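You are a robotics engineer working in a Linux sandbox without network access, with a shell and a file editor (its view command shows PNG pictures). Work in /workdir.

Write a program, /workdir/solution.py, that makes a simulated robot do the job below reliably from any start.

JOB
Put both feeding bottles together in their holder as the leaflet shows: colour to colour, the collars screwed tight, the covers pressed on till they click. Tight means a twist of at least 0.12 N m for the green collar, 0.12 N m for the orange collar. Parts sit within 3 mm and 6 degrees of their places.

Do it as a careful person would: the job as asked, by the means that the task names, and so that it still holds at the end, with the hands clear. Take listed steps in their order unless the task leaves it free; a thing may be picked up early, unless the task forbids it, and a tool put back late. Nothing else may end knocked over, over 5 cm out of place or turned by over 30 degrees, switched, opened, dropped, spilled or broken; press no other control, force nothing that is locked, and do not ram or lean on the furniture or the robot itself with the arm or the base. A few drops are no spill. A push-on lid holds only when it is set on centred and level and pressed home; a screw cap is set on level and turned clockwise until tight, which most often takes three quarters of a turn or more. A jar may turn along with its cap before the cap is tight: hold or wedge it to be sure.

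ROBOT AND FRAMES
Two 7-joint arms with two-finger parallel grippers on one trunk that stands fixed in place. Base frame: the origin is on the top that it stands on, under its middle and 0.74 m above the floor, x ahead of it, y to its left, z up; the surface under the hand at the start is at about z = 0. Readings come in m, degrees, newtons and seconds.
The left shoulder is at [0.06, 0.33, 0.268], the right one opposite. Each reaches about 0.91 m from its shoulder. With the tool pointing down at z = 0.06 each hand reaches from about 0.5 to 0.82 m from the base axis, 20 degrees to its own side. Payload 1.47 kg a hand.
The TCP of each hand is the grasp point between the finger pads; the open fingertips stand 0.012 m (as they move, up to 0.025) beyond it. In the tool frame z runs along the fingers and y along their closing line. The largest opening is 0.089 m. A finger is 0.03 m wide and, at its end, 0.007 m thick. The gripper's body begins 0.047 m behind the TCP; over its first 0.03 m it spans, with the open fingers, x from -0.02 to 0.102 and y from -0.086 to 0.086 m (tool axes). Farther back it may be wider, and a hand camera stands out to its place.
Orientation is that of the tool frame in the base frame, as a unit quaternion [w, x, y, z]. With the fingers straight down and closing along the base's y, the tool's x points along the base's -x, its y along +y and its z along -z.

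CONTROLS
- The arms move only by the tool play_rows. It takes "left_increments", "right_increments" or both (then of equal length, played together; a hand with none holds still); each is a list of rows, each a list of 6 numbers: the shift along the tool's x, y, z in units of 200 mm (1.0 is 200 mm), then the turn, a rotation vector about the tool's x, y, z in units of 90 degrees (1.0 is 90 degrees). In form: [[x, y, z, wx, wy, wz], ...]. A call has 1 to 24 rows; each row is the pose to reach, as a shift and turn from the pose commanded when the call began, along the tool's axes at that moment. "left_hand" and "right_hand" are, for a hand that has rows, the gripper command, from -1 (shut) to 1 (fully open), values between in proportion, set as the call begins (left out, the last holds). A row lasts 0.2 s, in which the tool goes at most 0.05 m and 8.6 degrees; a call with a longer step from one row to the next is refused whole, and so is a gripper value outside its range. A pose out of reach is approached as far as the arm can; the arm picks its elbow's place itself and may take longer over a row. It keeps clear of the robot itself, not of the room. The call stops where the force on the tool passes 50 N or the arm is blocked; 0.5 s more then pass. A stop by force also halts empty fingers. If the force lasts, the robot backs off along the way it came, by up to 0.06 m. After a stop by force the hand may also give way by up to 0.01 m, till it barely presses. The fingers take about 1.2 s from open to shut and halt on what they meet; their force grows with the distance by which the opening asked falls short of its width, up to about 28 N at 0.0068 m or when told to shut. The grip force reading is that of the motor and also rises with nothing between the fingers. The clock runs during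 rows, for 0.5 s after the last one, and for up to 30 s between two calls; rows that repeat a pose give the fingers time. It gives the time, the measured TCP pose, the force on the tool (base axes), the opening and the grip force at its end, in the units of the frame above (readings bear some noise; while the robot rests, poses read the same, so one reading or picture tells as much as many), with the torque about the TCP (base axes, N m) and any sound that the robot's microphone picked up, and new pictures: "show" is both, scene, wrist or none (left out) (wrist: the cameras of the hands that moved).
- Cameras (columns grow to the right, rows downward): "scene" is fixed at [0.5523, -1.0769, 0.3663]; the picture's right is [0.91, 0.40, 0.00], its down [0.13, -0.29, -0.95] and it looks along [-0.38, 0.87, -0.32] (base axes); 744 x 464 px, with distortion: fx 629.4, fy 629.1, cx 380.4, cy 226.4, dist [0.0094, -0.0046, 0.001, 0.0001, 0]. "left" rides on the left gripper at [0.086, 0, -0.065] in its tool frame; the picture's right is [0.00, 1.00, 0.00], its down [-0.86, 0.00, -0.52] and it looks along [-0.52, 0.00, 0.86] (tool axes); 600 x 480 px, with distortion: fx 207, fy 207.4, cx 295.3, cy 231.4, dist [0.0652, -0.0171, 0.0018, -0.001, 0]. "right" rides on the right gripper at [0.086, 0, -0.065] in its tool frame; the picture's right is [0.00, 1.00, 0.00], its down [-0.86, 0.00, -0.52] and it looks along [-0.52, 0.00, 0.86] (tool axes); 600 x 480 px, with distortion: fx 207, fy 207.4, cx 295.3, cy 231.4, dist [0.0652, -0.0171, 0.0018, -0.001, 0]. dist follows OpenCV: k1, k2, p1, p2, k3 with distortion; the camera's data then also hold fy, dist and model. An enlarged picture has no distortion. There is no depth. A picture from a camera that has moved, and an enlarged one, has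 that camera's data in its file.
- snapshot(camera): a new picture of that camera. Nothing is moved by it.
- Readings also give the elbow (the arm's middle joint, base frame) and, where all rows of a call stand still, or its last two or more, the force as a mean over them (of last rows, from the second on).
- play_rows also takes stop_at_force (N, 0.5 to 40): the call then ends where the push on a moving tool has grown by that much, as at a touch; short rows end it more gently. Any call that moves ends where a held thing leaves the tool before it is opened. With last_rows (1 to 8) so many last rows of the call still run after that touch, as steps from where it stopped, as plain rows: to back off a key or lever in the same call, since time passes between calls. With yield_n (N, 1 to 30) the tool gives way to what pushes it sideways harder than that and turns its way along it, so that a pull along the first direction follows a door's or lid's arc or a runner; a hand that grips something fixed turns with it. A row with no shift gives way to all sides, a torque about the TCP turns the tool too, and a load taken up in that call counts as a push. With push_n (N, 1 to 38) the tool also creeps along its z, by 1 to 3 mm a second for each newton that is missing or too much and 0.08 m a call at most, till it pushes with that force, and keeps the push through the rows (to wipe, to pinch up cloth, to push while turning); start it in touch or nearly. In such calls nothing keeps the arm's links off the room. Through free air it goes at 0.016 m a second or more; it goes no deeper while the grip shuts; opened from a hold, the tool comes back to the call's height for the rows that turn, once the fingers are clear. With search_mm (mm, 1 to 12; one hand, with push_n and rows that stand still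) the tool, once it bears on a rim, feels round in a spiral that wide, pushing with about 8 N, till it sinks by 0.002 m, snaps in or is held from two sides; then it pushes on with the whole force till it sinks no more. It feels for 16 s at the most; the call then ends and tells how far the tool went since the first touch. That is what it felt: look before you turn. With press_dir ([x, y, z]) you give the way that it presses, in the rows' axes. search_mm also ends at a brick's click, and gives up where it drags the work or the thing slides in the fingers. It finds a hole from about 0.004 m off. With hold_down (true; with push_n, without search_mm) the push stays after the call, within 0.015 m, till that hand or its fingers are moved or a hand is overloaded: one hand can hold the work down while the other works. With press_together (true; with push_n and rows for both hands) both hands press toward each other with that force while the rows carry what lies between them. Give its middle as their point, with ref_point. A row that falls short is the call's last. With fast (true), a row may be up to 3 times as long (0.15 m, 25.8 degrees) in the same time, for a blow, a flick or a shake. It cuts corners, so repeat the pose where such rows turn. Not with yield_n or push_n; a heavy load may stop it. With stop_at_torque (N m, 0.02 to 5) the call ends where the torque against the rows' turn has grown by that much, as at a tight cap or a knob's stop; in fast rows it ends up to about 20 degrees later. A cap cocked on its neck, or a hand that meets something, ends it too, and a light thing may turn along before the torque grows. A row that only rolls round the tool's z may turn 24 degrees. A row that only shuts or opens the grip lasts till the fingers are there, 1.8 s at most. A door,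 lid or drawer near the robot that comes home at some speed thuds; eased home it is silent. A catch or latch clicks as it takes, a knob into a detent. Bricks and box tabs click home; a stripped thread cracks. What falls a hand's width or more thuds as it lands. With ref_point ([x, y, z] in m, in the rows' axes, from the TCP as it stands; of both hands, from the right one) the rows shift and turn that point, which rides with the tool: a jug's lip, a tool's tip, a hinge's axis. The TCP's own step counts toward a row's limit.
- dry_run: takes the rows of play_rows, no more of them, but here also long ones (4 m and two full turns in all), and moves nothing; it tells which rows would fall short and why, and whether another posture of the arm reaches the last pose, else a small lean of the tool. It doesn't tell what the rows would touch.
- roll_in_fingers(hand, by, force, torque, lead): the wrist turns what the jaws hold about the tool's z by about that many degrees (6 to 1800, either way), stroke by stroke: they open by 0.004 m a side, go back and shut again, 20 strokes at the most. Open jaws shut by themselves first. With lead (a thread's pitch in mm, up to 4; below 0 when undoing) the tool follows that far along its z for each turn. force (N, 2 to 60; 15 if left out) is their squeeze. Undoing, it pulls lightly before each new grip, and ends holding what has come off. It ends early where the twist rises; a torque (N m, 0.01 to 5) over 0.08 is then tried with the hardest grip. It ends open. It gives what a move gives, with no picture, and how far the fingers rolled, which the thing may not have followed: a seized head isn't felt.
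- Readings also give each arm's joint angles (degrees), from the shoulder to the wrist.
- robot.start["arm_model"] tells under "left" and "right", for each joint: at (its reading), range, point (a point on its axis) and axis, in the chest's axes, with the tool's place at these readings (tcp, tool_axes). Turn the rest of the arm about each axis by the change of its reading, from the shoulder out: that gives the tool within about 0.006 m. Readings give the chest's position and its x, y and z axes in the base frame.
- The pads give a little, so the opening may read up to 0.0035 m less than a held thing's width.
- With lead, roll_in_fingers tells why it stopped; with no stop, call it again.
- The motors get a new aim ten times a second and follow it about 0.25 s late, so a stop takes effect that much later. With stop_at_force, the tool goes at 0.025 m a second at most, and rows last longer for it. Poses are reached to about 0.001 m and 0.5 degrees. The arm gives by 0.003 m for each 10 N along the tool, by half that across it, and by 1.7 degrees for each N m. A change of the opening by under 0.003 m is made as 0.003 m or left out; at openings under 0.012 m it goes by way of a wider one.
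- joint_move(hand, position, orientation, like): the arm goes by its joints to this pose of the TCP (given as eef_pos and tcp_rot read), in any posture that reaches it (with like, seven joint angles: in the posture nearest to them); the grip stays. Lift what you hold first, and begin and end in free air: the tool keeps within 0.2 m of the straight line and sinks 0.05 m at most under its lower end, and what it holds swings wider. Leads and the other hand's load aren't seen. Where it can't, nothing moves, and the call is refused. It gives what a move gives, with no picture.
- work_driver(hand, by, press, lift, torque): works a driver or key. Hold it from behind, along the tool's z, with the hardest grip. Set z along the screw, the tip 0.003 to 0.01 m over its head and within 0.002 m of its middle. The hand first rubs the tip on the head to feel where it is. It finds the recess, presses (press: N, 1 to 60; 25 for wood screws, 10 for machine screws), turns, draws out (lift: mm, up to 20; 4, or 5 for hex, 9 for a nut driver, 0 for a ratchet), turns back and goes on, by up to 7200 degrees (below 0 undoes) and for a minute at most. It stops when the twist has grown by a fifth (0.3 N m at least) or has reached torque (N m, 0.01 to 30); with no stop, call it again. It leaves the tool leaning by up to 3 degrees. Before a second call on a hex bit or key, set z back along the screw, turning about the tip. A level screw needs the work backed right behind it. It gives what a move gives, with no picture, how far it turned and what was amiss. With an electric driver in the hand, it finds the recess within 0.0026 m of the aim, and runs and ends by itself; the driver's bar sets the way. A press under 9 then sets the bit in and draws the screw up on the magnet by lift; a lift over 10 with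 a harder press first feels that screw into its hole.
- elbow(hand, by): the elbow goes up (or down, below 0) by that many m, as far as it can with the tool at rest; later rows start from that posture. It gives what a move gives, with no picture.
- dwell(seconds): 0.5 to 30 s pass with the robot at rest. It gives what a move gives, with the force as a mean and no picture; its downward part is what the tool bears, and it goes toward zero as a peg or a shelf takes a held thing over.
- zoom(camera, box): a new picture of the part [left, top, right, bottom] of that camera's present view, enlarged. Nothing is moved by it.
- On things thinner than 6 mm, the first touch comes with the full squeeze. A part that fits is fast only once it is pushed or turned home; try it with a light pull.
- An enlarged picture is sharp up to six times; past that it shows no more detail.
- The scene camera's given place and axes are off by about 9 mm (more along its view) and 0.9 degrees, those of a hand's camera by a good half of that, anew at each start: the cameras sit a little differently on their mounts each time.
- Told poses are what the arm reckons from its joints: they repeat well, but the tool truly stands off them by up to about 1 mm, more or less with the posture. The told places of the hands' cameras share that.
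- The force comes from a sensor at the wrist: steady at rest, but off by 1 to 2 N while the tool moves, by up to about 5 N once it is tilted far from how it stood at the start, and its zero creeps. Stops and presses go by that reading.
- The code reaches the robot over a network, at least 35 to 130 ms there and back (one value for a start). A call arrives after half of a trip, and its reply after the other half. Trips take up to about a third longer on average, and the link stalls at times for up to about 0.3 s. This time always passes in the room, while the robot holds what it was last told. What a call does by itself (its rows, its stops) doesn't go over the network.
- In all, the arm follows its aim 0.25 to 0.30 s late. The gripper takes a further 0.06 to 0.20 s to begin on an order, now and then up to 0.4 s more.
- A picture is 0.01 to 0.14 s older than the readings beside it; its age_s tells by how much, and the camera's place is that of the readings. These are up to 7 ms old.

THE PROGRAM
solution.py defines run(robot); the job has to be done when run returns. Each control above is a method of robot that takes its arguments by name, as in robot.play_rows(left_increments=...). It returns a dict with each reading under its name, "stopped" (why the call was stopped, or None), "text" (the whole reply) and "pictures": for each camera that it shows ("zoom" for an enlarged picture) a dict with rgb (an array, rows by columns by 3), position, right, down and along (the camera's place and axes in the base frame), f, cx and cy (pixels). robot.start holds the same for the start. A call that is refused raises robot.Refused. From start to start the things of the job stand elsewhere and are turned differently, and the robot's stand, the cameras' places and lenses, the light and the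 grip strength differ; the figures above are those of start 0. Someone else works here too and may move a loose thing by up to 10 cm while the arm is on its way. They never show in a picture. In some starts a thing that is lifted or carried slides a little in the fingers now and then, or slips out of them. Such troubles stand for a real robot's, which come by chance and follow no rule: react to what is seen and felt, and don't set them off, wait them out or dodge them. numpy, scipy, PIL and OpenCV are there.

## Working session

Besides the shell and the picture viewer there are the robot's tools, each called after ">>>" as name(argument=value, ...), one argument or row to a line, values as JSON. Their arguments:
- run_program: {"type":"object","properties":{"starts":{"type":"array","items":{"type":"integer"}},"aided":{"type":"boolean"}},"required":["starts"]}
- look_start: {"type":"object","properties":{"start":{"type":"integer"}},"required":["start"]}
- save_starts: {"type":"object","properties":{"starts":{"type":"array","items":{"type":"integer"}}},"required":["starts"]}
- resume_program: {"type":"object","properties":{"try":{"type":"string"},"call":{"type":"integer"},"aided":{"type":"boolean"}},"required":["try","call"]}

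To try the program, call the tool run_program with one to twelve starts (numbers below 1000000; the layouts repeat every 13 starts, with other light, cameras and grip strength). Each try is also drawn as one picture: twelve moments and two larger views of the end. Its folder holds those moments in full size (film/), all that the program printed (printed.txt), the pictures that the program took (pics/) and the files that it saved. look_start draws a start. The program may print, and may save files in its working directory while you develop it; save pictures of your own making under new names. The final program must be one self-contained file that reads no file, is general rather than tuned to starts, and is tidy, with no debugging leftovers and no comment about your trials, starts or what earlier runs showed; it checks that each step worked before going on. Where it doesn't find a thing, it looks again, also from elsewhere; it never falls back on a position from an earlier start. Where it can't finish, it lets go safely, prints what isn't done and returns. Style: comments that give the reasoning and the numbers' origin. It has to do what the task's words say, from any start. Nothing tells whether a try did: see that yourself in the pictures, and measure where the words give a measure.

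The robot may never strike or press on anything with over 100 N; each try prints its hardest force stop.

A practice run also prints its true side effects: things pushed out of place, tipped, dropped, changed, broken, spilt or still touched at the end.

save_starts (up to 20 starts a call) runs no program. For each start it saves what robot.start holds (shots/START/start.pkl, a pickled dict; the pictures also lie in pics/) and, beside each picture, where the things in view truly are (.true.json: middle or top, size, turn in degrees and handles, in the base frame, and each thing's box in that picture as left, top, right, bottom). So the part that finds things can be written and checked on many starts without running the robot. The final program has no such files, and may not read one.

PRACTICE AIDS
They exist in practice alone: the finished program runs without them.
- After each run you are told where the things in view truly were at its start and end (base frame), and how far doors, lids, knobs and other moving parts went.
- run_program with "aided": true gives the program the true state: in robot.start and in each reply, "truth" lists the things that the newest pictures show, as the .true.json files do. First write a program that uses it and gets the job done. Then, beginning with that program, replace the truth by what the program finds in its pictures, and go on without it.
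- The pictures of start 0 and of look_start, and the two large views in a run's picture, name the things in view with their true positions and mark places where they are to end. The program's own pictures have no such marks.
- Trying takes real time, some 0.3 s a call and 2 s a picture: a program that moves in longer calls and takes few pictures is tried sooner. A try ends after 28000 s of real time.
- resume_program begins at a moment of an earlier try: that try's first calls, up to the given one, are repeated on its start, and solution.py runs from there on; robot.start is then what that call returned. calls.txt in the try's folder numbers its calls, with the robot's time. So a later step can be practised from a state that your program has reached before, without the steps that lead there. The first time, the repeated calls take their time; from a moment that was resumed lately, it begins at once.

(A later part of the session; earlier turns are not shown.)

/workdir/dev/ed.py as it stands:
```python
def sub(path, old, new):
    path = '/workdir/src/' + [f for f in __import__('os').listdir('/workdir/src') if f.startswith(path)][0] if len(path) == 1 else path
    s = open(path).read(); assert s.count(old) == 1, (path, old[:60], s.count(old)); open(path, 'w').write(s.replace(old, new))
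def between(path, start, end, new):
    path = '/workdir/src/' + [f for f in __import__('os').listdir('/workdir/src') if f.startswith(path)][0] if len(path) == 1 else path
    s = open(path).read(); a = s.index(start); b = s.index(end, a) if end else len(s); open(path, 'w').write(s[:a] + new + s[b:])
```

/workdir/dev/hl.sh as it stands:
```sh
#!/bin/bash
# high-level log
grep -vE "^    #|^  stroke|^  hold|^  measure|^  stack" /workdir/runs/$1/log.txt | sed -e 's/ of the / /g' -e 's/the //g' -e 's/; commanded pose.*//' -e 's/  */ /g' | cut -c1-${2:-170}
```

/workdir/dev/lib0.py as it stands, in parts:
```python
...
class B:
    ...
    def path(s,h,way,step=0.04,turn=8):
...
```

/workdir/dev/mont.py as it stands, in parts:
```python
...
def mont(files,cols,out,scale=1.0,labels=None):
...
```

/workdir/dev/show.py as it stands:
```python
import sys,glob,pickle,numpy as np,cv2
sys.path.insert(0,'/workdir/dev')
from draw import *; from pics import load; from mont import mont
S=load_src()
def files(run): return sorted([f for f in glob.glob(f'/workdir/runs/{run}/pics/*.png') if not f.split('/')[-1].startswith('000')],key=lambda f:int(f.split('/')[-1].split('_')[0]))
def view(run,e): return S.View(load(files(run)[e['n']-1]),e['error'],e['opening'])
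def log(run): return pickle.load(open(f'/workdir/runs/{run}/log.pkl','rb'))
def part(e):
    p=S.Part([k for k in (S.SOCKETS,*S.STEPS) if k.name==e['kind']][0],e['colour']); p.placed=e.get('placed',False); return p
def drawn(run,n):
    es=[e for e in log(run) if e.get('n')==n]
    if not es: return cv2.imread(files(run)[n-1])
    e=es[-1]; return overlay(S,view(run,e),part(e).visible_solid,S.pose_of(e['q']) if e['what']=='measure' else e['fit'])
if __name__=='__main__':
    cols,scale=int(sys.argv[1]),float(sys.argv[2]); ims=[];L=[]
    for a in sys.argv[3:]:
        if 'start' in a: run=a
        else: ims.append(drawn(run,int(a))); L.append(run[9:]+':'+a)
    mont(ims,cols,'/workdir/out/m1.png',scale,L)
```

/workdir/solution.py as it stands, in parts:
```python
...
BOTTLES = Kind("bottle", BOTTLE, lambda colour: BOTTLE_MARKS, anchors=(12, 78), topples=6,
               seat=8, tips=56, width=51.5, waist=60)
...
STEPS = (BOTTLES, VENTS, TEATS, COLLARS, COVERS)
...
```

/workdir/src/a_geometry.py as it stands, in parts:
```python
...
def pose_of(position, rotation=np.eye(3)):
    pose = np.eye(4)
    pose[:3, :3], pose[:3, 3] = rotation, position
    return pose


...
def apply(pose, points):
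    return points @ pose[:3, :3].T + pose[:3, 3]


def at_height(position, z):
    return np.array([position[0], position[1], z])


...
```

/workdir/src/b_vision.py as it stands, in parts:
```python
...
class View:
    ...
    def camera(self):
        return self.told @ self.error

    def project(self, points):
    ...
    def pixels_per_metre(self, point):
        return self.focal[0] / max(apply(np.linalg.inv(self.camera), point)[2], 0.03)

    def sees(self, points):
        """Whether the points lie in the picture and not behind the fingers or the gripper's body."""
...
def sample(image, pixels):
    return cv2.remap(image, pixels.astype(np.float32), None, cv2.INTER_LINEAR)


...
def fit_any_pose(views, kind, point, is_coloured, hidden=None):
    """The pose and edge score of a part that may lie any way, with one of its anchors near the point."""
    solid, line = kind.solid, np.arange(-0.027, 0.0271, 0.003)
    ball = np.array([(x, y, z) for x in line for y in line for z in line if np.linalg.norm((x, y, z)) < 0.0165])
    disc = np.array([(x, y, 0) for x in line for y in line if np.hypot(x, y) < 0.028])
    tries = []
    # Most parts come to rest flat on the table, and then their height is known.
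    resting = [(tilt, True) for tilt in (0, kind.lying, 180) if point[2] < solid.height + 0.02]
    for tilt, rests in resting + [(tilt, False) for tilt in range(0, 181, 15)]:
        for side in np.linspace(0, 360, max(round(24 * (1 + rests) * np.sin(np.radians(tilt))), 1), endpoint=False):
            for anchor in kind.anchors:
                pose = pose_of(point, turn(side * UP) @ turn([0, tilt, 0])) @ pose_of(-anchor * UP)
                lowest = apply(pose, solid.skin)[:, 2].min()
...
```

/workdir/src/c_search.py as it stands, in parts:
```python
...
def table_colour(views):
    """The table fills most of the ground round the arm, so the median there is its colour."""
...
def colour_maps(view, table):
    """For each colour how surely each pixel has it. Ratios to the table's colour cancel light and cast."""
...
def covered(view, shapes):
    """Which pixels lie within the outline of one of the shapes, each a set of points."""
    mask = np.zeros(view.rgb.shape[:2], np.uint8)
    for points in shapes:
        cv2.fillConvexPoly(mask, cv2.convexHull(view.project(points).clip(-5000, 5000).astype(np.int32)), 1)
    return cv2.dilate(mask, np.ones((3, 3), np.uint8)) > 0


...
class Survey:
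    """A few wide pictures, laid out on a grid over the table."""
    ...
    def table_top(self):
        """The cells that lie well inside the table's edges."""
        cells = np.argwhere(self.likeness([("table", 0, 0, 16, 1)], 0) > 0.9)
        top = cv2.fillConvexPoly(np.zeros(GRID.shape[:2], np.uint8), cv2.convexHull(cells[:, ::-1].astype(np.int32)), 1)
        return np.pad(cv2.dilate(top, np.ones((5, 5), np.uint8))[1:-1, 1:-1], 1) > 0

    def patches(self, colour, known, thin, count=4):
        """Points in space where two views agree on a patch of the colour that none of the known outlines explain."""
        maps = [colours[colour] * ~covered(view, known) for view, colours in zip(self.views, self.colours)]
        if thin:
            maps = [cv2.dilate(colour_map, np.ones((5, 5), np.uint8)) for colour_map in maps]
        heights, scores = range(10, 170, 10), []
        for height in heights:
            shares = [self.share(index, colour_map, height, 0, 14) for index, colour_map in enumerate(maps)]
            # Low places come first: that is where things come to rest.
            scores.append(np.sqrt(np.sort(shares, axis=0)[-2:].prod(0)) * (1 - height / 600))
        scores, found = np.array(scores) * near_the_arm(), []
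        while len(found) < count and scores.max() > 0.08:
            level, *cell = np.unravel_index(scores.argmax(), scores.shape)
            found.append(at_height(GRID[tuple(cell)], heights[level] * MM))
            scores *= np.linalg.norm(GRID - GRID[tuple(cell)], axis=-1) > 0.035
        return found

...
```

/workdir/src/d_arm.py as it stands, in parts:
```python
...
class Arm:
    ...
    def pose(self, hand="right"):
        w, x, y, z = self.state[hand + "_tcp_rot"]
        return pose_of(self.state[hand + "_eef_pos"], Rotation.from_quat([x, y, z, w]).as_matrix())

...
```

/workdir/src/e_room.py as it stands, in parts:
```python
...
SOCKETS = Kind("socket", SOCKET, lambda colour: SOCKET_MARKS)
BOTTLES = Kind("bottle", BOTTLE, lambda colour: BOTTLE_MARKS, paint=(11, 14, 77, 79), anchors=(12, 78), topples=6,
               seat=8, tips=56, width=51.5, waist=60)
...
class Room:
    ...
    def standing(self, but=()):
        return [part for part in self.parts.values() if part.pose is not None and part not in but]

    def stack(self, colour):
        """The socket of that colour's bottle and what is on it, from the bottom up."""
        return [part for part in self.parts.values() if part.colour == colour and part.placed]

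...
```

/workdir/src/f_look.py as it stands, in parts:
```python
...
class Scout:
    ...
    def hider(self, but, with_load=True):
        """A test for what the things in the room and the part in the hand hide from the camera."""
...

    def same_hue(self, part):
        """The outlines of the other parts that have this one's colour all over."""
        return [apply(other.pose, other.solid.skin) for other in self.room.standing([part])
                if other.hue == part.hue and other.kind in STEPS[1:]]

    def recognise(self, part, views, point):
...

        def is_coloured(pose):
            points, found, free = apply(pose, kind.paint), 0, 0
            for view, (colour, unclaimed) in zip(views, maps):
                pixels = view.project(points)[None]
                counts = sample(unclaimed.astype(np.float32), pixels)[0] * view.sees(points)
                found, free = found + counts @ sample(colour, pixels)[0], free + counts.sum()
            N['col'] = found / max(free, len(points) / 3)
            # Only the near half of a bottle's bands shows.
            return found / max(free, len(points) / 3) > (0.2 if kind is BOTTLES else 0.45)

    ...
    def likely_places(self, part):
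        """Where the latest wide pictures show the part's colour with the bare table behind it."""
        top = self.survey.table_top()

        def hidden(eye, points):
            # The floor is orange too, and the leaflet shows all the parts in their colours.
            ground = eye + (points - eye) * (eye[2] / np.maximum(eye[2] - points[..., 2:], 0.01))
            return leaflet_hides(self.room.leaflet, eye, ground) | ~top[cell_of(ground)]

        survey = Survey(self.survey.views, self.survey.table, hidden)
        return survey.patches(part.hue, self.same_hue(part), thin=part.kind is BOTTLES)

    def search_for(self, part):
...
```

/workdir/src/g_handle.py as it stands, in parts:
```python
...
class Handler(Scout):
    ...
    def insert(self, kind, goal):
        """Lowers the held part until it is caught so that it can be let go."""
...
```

```bash
cd /workdir; sleep 45; tail -n +15 /tmp/pos.txt; python3 - <<'E'
import sys; sys.path.insert(0,'dev')
from ed import *
sub('c', '''        return np.pad(cv2.dilate(top, np.ones((5, 5), np.uint8))[1:-1, 1:-1], 1) > 0
''', '''        return np.pad(top[1:-1, 1:-1], 1) > 0
''')
sub('b', '''np.arange(-0.027, 0.0271, 0.003)''', '''np.arange(-0.036, 0.0361, 0.003)''')
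sub('b', '''np.hypot(x, y) < 0.028''', '''np.hypot(x, y) < 0.037''')
sub('c', '''    def patches(self, colour, known, thin, count=4):
        """Points in space where two views agree on a patch of the colour that none of the known outlines explain."""
        maps = [colours[colour] * ~covered(view, known) for view, colours in zip(self.views, self.colours)]
        if thin:
            maps = [cv2.dilate(colour_map, np.ones((5, 5), np.uint8)) for colour_map in maps]
''', '''    def patches(self, maps, count=4):
        """Points in space where two views agree on a patch; `maps` tell for each view which pixels count."""
''')
between('f', '    def same_hue(self, part):', '        def is_coloured(pose):', '''    def own_colour(self, part, view, point):
        """How surely each pixel has the part's colour, and which pixels no other part of that colour covers."""
        colour = colour_maps(view, self.survey.table)[part.hue]
        if part.kind is BOTTLES:
            # Its bands are thin, so they are widened by 4 mm.
            colour = cv2.dilate(colour, np.ones((2 * round(0.004 * view.pixels_per_metre(point)) + 1,) * 2, np.uint8))
        others = [apply(other.pose, other.solid.skin) for other in self.room.standing([part])
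                  if other.hue == part.hue and other.kind in STEPS[1:]]
        return colour, (~covered(view, others)).astype(np.float32)

    def recognise(self, part, views, point):
        """The pose and edge score of a part that the enlarged pictures show near that point."""
        kind, hidden = part.kind, self.hider([part] + self.room.stack(part.colour))
        maps = [self.own_colour(part, view, point) for view in views]

''')
sub('f', '''sample(unclaimed.astype(np.float32), pixels)''', '''sample(unclaimed, pixels)''')
sub('f', '''(0.2 if kind is BOTTLES else 0.45)''', '''(0.2 if kind is BOTTLES else 0.35)''')
sub('f', '''        survey = Survey(self.survey.views, self.survey.table, hidden)
        return survey.patches(part.hue, self.same_hue(part), thin=part.kind is BOTTLES)
''', '''        maps = [np.multiply(*self.own_colour(part, view, at_height(view.camera[:3, 3], 0))) for view in self.survey.views]
        return Survey(self.survey.views, self.survey.table, hidden).patches(maps)
''')
sub('e', '''anchors=(12, 78)''', '''anchors=(12, 45, 78)''')
E
```

```text
49 40 vent tube old 0.64 new 0.51 col 0.81 4s err [-0.  0.  0.] tilt 0/0
49 50 teat old 0.74 new 0.74 col 0.97 4s err [-0. -0.  2.] tilt 109/108
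49 52 teat old 0.70 new 0.70 col 0.84 3s err [-1. -0.  2.] tilt 109/108
49 65 teat old 0.60 new 0.60 col 0.61 3s err [-1. -0.  1.] tilt 109/108
49 67 teat old 0.71 new 0.71 col 0.74 4s err [-1. -0. -0.] tilt 1/0
49 89 collar old 0.44 new 0.67 col 0.93 7s err [-1.  0.  0.] tilt 2/0
49 101 collar old 0.66 new 0.66 col 0.95 4s err [-2.  2.  1.] tilt 1/0
49 110 collar old 0.68 new 0.68 col 0.95 2s err [-1.  2.  1.] tilt 1/0
49 116 collar old 0.67 new 0.67 col 0.90 2s err [-2.  1.  1.] tilt 1/0
50 38 vent tube old 0.52 new 0.00 col 0.00 2s MISSED
50 45 vent tube old 0.50 new 0.00 col 0.00 2s MISSED
50 80 vent tube old 0.51 new 0.00 col 0.00 2s MISSED
50 101 vent tube old 0.54 new 0.00 col 0.00 2s MISSED
50 116 teat old 0.75 new 0.75 col 0.93 3s err [2. 1. 0.] tilt 0/0
50 140 cover old 0.64 new 0.64 col 0.81 4s err [ 1.  2. -0.] tilt 99/99
50 142 cover old 0.57 new 0.57 col 0.79 6s err [ 1.  1. -1.] tilt 0/0
51 30 bottle old 0.61 new 0.62 col 0.43 14s err [1. 1. 1.] tilt 13/13
```

```bash
cd /workdir; cat > /tmp/t7.py <<'E'
import sys; sys.path.insert(0,'/workdir/dev')
from t4 import *
res={}; ims=[]
for run in [r.split('/')[-1] for p in ('025_*','026_*') for r in sorted(glob.glob('/workdir/runs/'+p))]:
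    L=log(run); vs=[view(run,v) for v in L[0]['views']]; table=S.table_colour(vs); n={}
    for e in L:
        if (e['what']=='measure' and not e['placed'] or e['what']=='inspect' and e['kind']=='vent tube') and e['score']>.45:
            if n.get((e['kind'],e['what'],e['colour']),0)>=2: continue
            n[e['kind'],e['what'],e['colour']]=n.get((e['kind'],e['what'],e['colour']),0)+1
            p=part(e); v=view(run,e); pose=S.pose_of(e['q']) if 'q' in e else e['fit']; c=S.colour_maps(v,table)[p.hue]
            if p.kind is S.BOTTLES: c=cv2.dilate(c,np.ones((2*round(.004*v.pixels_per_metre(pose[:3,3]))+1,)*2,np.uint8))
            pts=S.apply(pose,p.kind.paint); ok=v.sees(pts); sh=S.sample(c,v.project(pts)[None])[0][ok].mean()
            res.setdefault((e['kind'],p.hue,e['what']),[]).append((round(float(sh),2),run[9:],e['n']))
            if run.endswith('50') and e['what']=='inspect' and e['n']<40:
                ims+=[np.ascontiguousarray(v.rgb[:,:,::-1].astype(np.uint8)),(np.dstack([c]*3)*255).astype(np.uint8)]
                px=S.sample(v.rgb,v.project(pts)[None])[0]; print(table,np.percentile(px,[20,50,80],axis=0))
for k,a in res.items(): print(k,len(a),sorted(a)[:3],np.median([x[0] for x in a]))
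mont(ims,4,'/workdir/out/m1.png',0.5,None)
E
python3 /tmp/t7.py
```

```text
[110. 129. 145.] [[ 72.  99. 124.]
 [102. 142. 173.]
 [224. 251. 254.]]
[110. 129. 145.] [[ 87. 114. 135.]
 [138. 183. 211.]
 [197. 248. 254.]]
('bottle', 'green', 'measure') 24 [(0.48, '50', 13), (0.48, '51', 13), (0.49, '43', 13)] 0.605
('bottle', 'orange', 'measure') 24 [(0.44, '43', 19), (0.5, '43', 18), (0.5, '48', 19)] 0.64
('vent tube', 'blue', 'measure') 46 [(0.42, '43', 41), (0.48, '50', 31), (0.5, '45', 25)] 0.685
('teat', 'orange', 'measure') 42 [(0.47, '43', 64), (0.5, '43', 65), (0.62, '45', 42)] 0.85
('collar', 'green', 'measure') 18 [(0.78, '50', 125), (0.79, '45', 49), (0.8, '42', 49)] 0.905
('collar', 'orange', 'measure') 16 [(0.69, '43', 78), (0.74, '43', 79), (0.99, '44', 56)] 1.0
('cover', 'green', 'measure') 14 [(0.75, '42', 64), (0.77, '41', 80), (0.79, '44', 64)] 0.83
('cover', 'orange', 'measure') 12 [(0.65, '43', 147), (0.72, '43', 146), (0.8, '45', 79)] 0.845
('vent tube', 'blue', 'inspect') 12 [(0.41, '50', 38), (0.42, '50', 39), (0.72, '48', 184)] 0.735
```

```bash
cd /workdir; sed -n '/pick_standing green collar #400/,/TROUBLE/p' runs/026_start49/log.txt | cut -c1-200; sed -n '/pick_standing green collar #439/,/TROUBLE/p' runs/026_start49/log.txt | sed -e 's/#[0-9]*//' -e 's/row [0-9, ]*(//' | cut -c1-75 | sort | uniq -c | sort -rn | head -5;  dev/hl.sh 026_start48 130 | grep -v "found\|inspect orange" | tail -12
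```

```text
pick_standing green collar #400
    #401 dry: : row 6, 7 (row 6: the arm would meet the robot's body; short by 0.093 m and 0.0 degrees; no clear posture reaches the l
    #402 dry: : row 5, 6 (row 5: the arm would meet the robot's body; short by 0.014 m and 0.0 degrees; no clear posture reaches the l
    #403 dry: : row 6, 7, 8 (row 6: the arm would meet the robot's body; short by 0.004 m and 7.0 degrees; no clear posture reaches th
    #406 t=506.4 [4, 0.5] p=[  20.6 -112.9  150.1] tw=-30 ln=0.3 F=[-0.3, 0.3, 0.1] T=0.02 w=66.9 g=0.0 ['stops so far: 3, the hardest at 56 N'] 
  measure green collar pic103 moved=[ 0.1 -0.2] score=0.68 err=[-1.4  1.5  0. ] tilt=0
    #408 t=508.7 [5] p=[  20.9 -110.5   57.4] tw=-30 ln=0.4 F=[0.2, 0.8, 4.8] T=0.0 w=68.4 g=1.2 ['stops so far: 3, the hardest at 56 N'] 
    #409 t=510.8 [7, 6] p=[  19.4 -112.9   25.4] tw=-30 ln=0.2 F=[-0.9, 0.8, 3.5] T=0.0 w=69.3 g=1.3 ['stops so far: 3, the hardest at 56 N'] 
  measure green collar pic104 moved=[-0.   0.6] score=0.58 err=[-1.5  1.1  0. ] tilt=0
    #411 t=516.5 [1, -1.0] p=[  20.5 -114.4   25.5] tw=-30 ln=0.7 F=[0.1, -0.6, 6.0] T=-0.01 w=28.5 g=20.2 ['stops so far: 3, the hardest at 56 N'] 
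  TROUBLE the fingers missed the green collar
     36      dry: : row 4: the arm would meet the robot's body; short by 0.005 m an
     18      dry: : row 4: the arm would meet the robot's body; short by 0.007 m an
     18      dry: : row 4: the arm would meet the robot's body; short by 0.006 m an
     18      dry: : row 4: the arm would meet the robot's body; short by 0.004 m an
      9      dry: : row 4: the arm would meet the robot's body; short by 0.008 m an
 ~~~~^^^^^^^
 File "solution.py", line 1661, in run
 job.work()
 ~~~~~~~~^^
 File "solution.py", line 1632, in work
 self.recover(part, troubles.get(part, 0))
 ~~~~~~~~~~~~^^^^^^^^^^^^^^^^^^^^^^^^^^^^^
 File "solution.py", line 1783, in recover
 if sum('TROUBLE' in l for l in TXT) > DEV.get('troubles', 4): raise Stop('troubles')
 ^^^^^^^^^^^^^^^^^^^^^^
<run_path>.Stop: troubles
```

```bash
cd /workdir && wc -l src/*.py && ls dev runs 2>/dev/null | head -80
```

```text
  149 src/a_geometry.py
  207 src/b_vision.py
  212 src/c_search.py
  190 src/d_arm.py
  159 src/e_room.py
  328 src/f_look.py
  275 src/g_handle.py
  106 src/h_fasten.py
  109 src/i_run.py
 1735 total
dev:
build.sh
cal1.py
col1.py
debug.py
draw.py
e1.py
e2.py
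e3.py
e4.py
e5.py
e6.py
e7.py
e8.py
ed.py
hl.sh
lib0.py
mont.py
pics.py
shape.py
show.py
side.py
t1.py
t2.py
t3.py
t4.py
t6.py
tr.sh
x1.py
x2.py

runs:
002_start1
003_start3
004_start2
005_start3
006_start1
007_start1
008_start1
009_start1
010_start1
011_start1
012_start22
012_start6
013_start26
013_start28
013_start32
013_start35
014_start35
015_start40
015_start42
015_start43
015_start44
015_start46
015_start47
015_start48
015_start49
015_start50
015_start51
016_start40
016_start42
017_start40
017_start42
018_start40
018_start42
018_start44
019_start40
019_start42
019_start44
020_start40
020_start42
020_start44
020_start46
021_start46
022_start46
023_start46
024_start46
025_start40
025_start41
025_start42
```

```bash
cd /workdir && cat src/a_*.py src/b_*.py
```

```text
import cv2
import numpy as np
from scipy.optimize import least_squares
from scipy.spatial.transform import Rotation

MM = 1e-3
UP = np.array([0.0, 0.0, 1.0])


# ---------------------------------------------------------------- geometry
# A pose is a 4 x 4 matrix; lengths are in metres and angles in degrees.

def pose_of(position, rotation=np.eye(3)):
    pose = np.eye(4)
    pose[:3, :3], pose[:3, 3] = rotation, position
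    return pose


def turn(axis_times_degrees):
    return Rotation.from_rotvec(axis_times_degrees, degrees=True).as_matrix()


def apply(pose, points):
    return points @ pose[:3, :3].T + pose[:3, 3]


def at_height(position, z):
    return np.array([position[0], position[1], z])


def heading(degrees):
    return np.array([np.cos(np.radians(degrees)), np.sin(np.radians(degrees)), 0.0])


def bearing(vector):
    return np.degrees(np.arctan2(vector[1], vector[0]))


def apart(a, b):
    """Distance on the table's plane."""
    return float(np.hypot(a[0] - b[0], a[1] - b[1]))


def wrap(degrees):
    return (degrees + 180) % 360 - 180


def tilt_of(pose):
    return np.degrees(np.arccos(np.clip(pose[2, 2], -1, 1)))


def ramp(value, low, high):
    return np.clip((value - low) / (high - low), 0, 1)


def unit(vectors):
    return vectors / np.maximum(np.linalg.norm(vectors, axis=-1, keepdims=True), 1e-12)


def ray_hits_box(eye, points, low, high):
    """Whether the way from the eye to each point leads through an axis-aligned box."""
    way = points - eye
    way = np.where(np.abs(way) < 1e-9, 1e-9, way)
    a, b = (np.asarray(low) - eye) / way, (np.asarray(high) - eye) / way
    enter, leave = np.minimum(a, b).max(-1), np.maximum(a, b).min(-1)
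    return (enter < leave) & (enter < 1) & (leave > 0)


def fingertip(opening):
    """How far the fingertips stand beyond the TCP: they swing on 55 mm links, hinged 9 mm off the pad."""
    def drop(w):
        return np.sqrt(0.055 ** 2 - (w / 2 - 0.009) ** 2)
    return 0.012 + drop(opening) - drop(0.089)


class Solid:
    """A round part. Profile and rings are (radius, height) in mm; rings are edges seen inside its outline."""

    def __init__(self, profile, rings=(), above=-1.0):
        self.profile = np.array(profile, float) * MM
        self.rings = np.array(rings, float).reshape(-1, 2) * MM
        self.radius, self.height = self.profile.max(0)
        self.above = above * MM
        self.skin = np.array([r * heading(a) + z * UP for r, z in self.profile for a in range(0, 360, 30)])

    def radius_at(self, heights):
        return np.interp(heights, self.profile[:, 1], self.profile[:, 0], left=0, right=0)

    def surface(self, heights):
        """Points all round the wall at those heights (mm)."""
        return np.array([self.radius_at(z * MM) * heading(a) + z * MM * UP for z in heights for a in range(0, 360, 15)])

    def upper(self, above):
        """The same part where only what lies above that height (mm) is in sight."""
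        return Solid(self.profile / MM, self.rings / MM, above)

    def edges(self, eye):
        """Points on the edges seen from the eye and each edge's direction, all in the part's frame."""
        reach, side = np.hypot(eye[0], eye[1]), np.arctan2(eye[1], eye[0])
        points, directions, outline = [], [], []

        def add(r, z, angle, direction, on_outline):
            points.append(np.c_[r * np.cos(angle), r * np.sin(angle), z + 0 * angle])
            directions.append(direction)
            outline.append(np.full(len(angle), on_outline))

        for circles, on_outline in ((self.profile, True), (self.rings, False)):
            for r, z in circles:
                angle = side + np.linspace(0, 2 * np.pi, int(r / (0.3 * MM)) + 4, endpoint=False)
                add(r, z, angle, np.c_[-np.sin(angle), np.cos(angle), 0 * angle], on_outline)
        # Along a wall the outline runs where the line of sight grazes it.
        for (r0, z0), (r1, z1) in zip(self.profile, self.profile[1:]):
            count = int((z1 - z0) / (2 * MM))
            if count:
                slope = (r1 - r0) / (z1 - z0)
                cosine = (r0 + slope * (eye[2] - z0)) / max(reach, 1e-6)
                share = (np.arange(count) + 0.5) / count
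                for sign in (-1, 1) if abs(cosine) < 1 else ():
                    angle = np.full(count, side + sign * np.arccos(cosine))
                    add(r0 + share * (r1 - r0), z0 + share * (z1 - z0), angle,
                        np.c_[slope * np.cos(angle), slope * np.sin(angle), np.ones(count)], True)
        points, directions, outline = map(np.concatenate, (points, directions, outline))
        # A ring must have none of the part before it, an outline none before or behind it.
        steps = np.geomspace(0.7 * MM, 0.11, 36)
        steps = np.r_[steps, -steps]
        line = points[:, None] + steps[:, None] * unit(eye - points)[:, None]
        inside = np.hypot(line[..., 0], line[..., 1]) < self.radius_at(line[..., 2]) - 0.05 * MM
        keep = ~inside[:, steps > 0].any(1) & ~(outline & inside.any(1)) & (points[:, 2] > self.above)
        return points[keep], directions[keep]

    def hides(self, eye, points):
        """Whether the part stands between the eye and the points, all in the part's frame."""
        heights = np.linspace(0, self.height, int(self.height / (3 * MM)))
        way = points - eye
        share = (heights - eye[2]) / np.where(np.abs(way[:, 2:]) < 1e-9, 1e-9, way[:, 2:])
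        off = np.hypot(eye[0] + share * way[:, :1], eye[1] + share * way[:, 1:2])
        return ((off < self.radius_at(heights) + 1.5 * MM) & (share > 0) & (share < 1)).any(1)


# The parts' sizes, measured in enlarged pictures.
BOTTLE = Solid([(23, 0), (26.1, 3.8), (26.1, 82.2), (18, 96.2), (18, 112.2)],
               rings=[(18, 112.2), (15.3, 112.2), (26.2, 7.9), (26.2, 17.4), (26.2, 74.2), (26.2, 81.9)])
VENT = Solid([(4, 0), (4, 62), (13.7, 80), (13.7, 87.9), (17.5, 88), (17.5, 91.1), (9, 91.2), (9, 99.5), (7.5, 101.1)],
             rings=[(2.9, 101.1), (7.5, 101.1), (17.5, 91.1)])
TEAT = Solid([(17.5, 0), (17.5, 2.6), (13.3, 2.7), (13.3, 13.3), (10.9, 19.5), (5.4, 25.4), (5, 31), (6.2, 36.1),
              (3.7, 41.1)], rings=[(17.5, 2.6)])
COLLAR = Solid([(23.3, 0), (23.3, 15.5), (20.9, 16.1), (20.9, 21.7)], rings=[(14.1, 21.7), (19.5, 0)])
COVER = Solid([(24.7, 0), (24.6, 10.5), (21, 34.3), (14, 45.7)], rings=[(14, 45.7)])
SOCKET = Solid([(32.6, 0), (32.6, 34.2)], rings=[(32.6, 34.2), (28.8, 34.2)], above=30)


# ---------------------------------------------------------------- pictures

# The hand camera's place in the tool frame, as the data sheet gives it.
MOUNT = pose_of([0.086, 0, -0.0642],
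                Rotation.from_matrix(np.array([[0, 1, 0], [-0.856, 0, -0.517], [-0.517, 0, 0.856]]).T).as_matrix())


class View:
    """A picture of the hand camera. `error` is how the camera truly sits against its told place."""

    def __init__(self, picture, error, opening):
        self.rgb = np.asarray(picture["rgb"], np.float32)
        self.focal = np.array([picture["f"], picture.get("fy", picture["f"])])
        self.centre = np.array([picture["cx"], picture["cy"]])
        self.dist = picture.get("dist")
        axes = np.c_[picture["right"], picture["down"], picture["along"]]
        self.told = pose_of(picture["position"], Rotation.from_matrix(axes).as_matrix())
        self.tool = self.told @ np.linalg.inv(MOUNT)
        self.error, self.opening = error, opening
        self.gradients = {}

    @property
    def camera(self):
        return self.told @ self.error

    def project(self, points):
        local = apply(np.linalg.inv(self.camera), points)
        xy = local[..., :2] / np.maximum(local[..., 2:], 1e-3)
        if self.dist is not None:
            k1, k2, p1, p2, _ = self.dist
            x, y = xy[..., 0], xy[..., 1]
            r2 = x * x + y * y
            # The lens model holds only inside the picture; past its corners it would fold back.
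            scale = 1 + k1 * np.minimum(r2, 3.5) + k2 * np.minimum(r2, 3.5) ** 2
            xy = np.stack([x * scale + 2 * p1 * x * y + p2 * (r2 + 2 * x * x),
                           y * scale + 2 * p2 * x * y + p1 * (r2 + 2 * y * y)], -1)
        return xy * self.focal + self.centre

    def pixels_per_metre(self, point):
        return self.focal[0] / max(apply(np.linalg.inv(self.camera), point)[2], 0.03)

    def sees(self, points):
        """Whether the points lie in the picture and not behind the fingers or the gripper's body."""
        pixel = self.project(points)
        seen = ((pixel > 2) & (pixel < np.array(self.rgb.shape[1::-1]) - 3)).all(-1)
        to_tool = np.linalg.inv(self.tool)
        eye, local = apply(to_tool, self.camera[:3, 3]), apply(to_tool, points)
        pad, tip = self.opening / 2 - 0.8 * MM, fingertip(self.opening) + 1 * MM
        for side in ([1, 1, 1], [1, -1, 1]):
            for low, high in (([-0.0155, pad, -0.03], [0.0155, pad + 0.009, tip]),
                              ([-0.0155, pad, -0.03], [0.0155, pad + 0.016, tip - 0.016]),
                              ([-0.02, pad, -0.1], [0.02, pad + 0.045, tip - 0.04]),
                              ([-0.04, 0, -0.2], [0.04, 0.06, -0.06])):
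                seen &= ~ray_hits_box(eye * side, local * side, low, high)
        return seen

    def gradient(self, blur):
        """Colour gradients along columns and rows. The root evens out bright and dim light."""
        blur = 0.8 * 1.35 ** round(np.log(max(blur / 0.8, 1)) / np.log(1.35))      # few sizes, to save memory
        if blur not in self.gradients:
            self.gradients = dict(list(self.gradients.items())[-1:])
            smooth = cv2.GaussianBlur(np.sqrt(self.rgb / self.rgb.mean()), (0, 0), blur)
            self.gradients[blur] = [cv2.Sobel(smooth, cv2.CV_32F, *order) * blur / 8 for order in ((1, 0), (0, 1))]
        return self.gradients[blur]

    def contrast(self, pixels, normals, blur):
        """Edge strength at the pixels, across the given normals."""
        by_column, by_row = (sample(image, pixels) for image in self.gradient(blur))
        return np.linalg.norm(by_column * normals[..., :1] + by_row * normals[..., 1:], axis=-1)


def sample(image, pixels):
    return cv2.remap(image, pixels.astype(np.float32), None, cv2.INTER_LINEAR)


EDGE = 0.02     # contrast of a faint but real edge; grain stays under half of it


def seen_edges(view, solid, pose, hidden=None):
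    """The part's edge points that the view shows (part's frame), with their pixels and picture normals."""
    points, directions = solid.edges(apply(np.linalg.inv(pose), view.camera[:3, 3]))
    seen = view.sees(apply(pose, points))
    if hidden is not None:
        seen &= ~hidden(view.camera[:3, 3], apply(pose, points))
    points, directions = points[seen], directions[seen]
    pixels = view.project(apply(pose, points))
    along = unit(view.project(apply(pose, points + 0.2 * MM * directions)) - pixels)
    return points, pixels, along[:, ::-1] * [1, -1]


def match_edges(view, solid, pose, reach, hidden=None):
    """For each edge point the pixel of the nearest clear edge within reach, and a weight for it."""
    points, pixels, normals = seen_edges(view, solid, pose, hidden)
    if not len(points):
        return points, pixels, normals, np.zeros(0)
    span = max(reach * view.pixels_per_metre(pose[:3, 3]), 2.0)
    steps = np.linspace(-span, span, 25)
    strength = view.contrast(pixels[:, None] + steps[:, None] * normals[:, None], normals[:, None], span / 5)
    left, middle, right = strength[:, :-2], strength[:, 1:-1], strength[:, 2:]
    merit = (middle >= left) * (middle > right) * np.sqrt(middle) * np.exp(-(steps[1:-1] / span) ** 2)
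    best = np.arange(len(points)), merit.argmax(1)
    left, middle, right = left[best], middle[best], right[best]
    between = 0.5 * (right - left) / np.maximum(2 * middle - left - right, 1e-9)
    offset = steps[1:-1][best[1]] + np.clip(between, -0.5, 0.5) * (steps[1] - steps[0])
    return points, pixels + offset[:, None] * normals, normals, (merit[best] > 0) * ramp(middle, EDGE / 4, EDGE)


def edge_score(views, solid, pose, shifts=np.zeros((1, 3)), blur=0.4 * MM, hidden=None, most=1000):
    """How well the part's edges lie on the pictures' edges, for each shift of the part."""
    total, count = np.zeros(len(shifts)), 0
    for view in views:
        points, _, normals = seen_edges(view, solid, pose, hidden)
        points, normals = (values[::len(points) // most + 1] for values in (points, normals))
        if len(points):
            pixels = view.project(apply(pose, points) + shifts[:, None])
            scale = blur * view.pixels_per_metre(pose[:3, 3])
            across = view.contrast(pixels, normals, scale)
            along = view.contrast(pixels, normals[:, ::-1] * [1, -1], scale)
            # Contrast along an edge speaks against it, so clutter earns nothing.
            total += ((across - along) / (across + along + EDGE)).sum(1)
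            count += len(points)
    return total / max(count, 30)


def fit_edges(views, solid, pose, spread, hidden=None, reaches=(3, 2, 1.2, 0.8)):
    """The pose near the given one at which the edges fit best.

    spread: how far the part may be off, along (m) and about (degrees) the x, y, z of its present frame.
    """
    spread, start, change = np.array(spread, float), pose, np.zeros(6)

    def moved(by):
        return start @ pose_of(by[:3] * spread[:3], turn(by[3:] * spread[3:]))

    for reach in np.array(reaches) * MM:
        matches = [(view, view.pixels_per_metre(pose[:3, 3]), *match_edges(view, solid, pose, reach, hidden))
                   for view in views]

        def misfit(by):
            parts = [by * 0.3]
            for view, scale, points, pixels, normals, weights in matches:
                off = ((view.project(apply(moved(by), points)) - pixels) * normals).sum(1)
                parts.append(weights * off / max(0.3 * reach * scale, 0.5))
            return np.concatenate(parts)

        change = least_squares(misfit, change, loss="cauchy", x_scale=1.0, max_nfev=8).x
        pose = moved(change)
    return pose


def fit_standing(views, solid, position, reach, hidden=None):
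    """Where an upright part of known height stands within reach of the position, and its edge score."""
    step = max(reach / 10, 1 * MM)
    line = np.arange(-reach, reach + step / 2, step)
    shifts = np.array([(x, y, 0) for x in line for y in line if np.hypot(x, y) <= reach])
    pose = pose_of(position)
    pose[:3, 3] += shifts[edge_score(views, solid, pose, shifts, 0.6 * step, hidden).argmax()]
    pose = fit_edges(views, solid, pose, [0.005, 0.005, 0, 0, 0, 0], hidden)
    return pose[:3, 3], edge_score(views, solid, pose, hidden=hidden)[0]


def fit_any_pose(views, kind, point, is_coloured, hidden=None):
    """The pose and edge score of a part that may lie any way, with one of its anchors near the point."""
    solid, line = kind.solid, np.arange(-0.036, 0.0361, 0.003)
    ball = np.array([(x, y, z) for x in line for y in line for z in line if np.linalg.norm((x, y, z)) < 0.0165])
    disc = np.array([(x, y, 0) for x in line for y in line if np.hypot(x, y) < 0.037])
    tries = []
    # Most parts come to rest flat on the table, and then their height is known.
    resting = [(tilt, True) for tilt in (0, kind.lying, 180) if point[2] < solid.height + 0.02]
    for tilt, rests in resting + [(tilt, False) for tilt in range(0, 181, 15)]:
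        for side in np.linspace(0, 360, max(round(24 * (1 + rests) * np.sin(np.radians(tilt))), 1), endpoint=False):
            for anchor in kind.anchors:
                pose = pose_of(point, turn(side * UP) @ turn([0, tilt, 0])) @ pose_of(-anchor * UP)
                lowest = apply(pose, solid.skin)[:, 2].min()
                shifts = disc - lowest * UP if rests else ball[ball[:, 2] + lowest > -0.006]
                if len(shifts):
                    scores = edge_score(views, solid, pose, shifts, 2 * MM, hidden, most=50)
                    group = (rests, np.searchsorted([1, 50, 130], tilt))
                    tries.append((scores.max(), group, pose_of(shifts[scores.argmax()]) @ pose))
    tries.sort(key=lambda item: -item[0])
    # Standing, lying and upside down can look much alike, so the best of each group get a closer fit.
    best = None, 0
    for group in sorted({item[1] for item in tries}):
        starts = (pose for _, its_group, pose in tries if its_group == group and is_coloured(pose))
        for _, pose in zip(range(4 if group[1] == 2 else 2), starts):
            pose = fit_edges(views, solid, pose, [0.01, 0.01, 0.01, 15, 15, 0], hidden, (6, 4, 3, 2, 1.2, 0.8))
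            score = edge_score(views, solid, pose, hidden=hidden)[0]
            if score > best[1] and is_coloured(pose):
                best = pose, score
    return best


class Outline:
    """The edges of a gripped part just as one picture shows them, squashed or not; stands in for its Solid."""

    def __init__(self, view, solid, pose):
        points, pixels, normals, weights = match_edges(view, solid, pose, 2 * MM)
        picture_axes = (pose[:3, :3].T @ view.camera[:3, :2]).T
        depth = apply(np.linalg.inv(view.camera) @ pose, points)[:, 2:]
        points = points + (pixels - view.project(apply(pose, points))) * depth / view.focal @ picture_axes
        self.points = points[weights > 0.7]
        self.directions = (normals[:, ::-1] * [-1, 1] @ picture_axes)[weights > 0.7]

    def edges(self, eye):
        return self.points, self.directions
```

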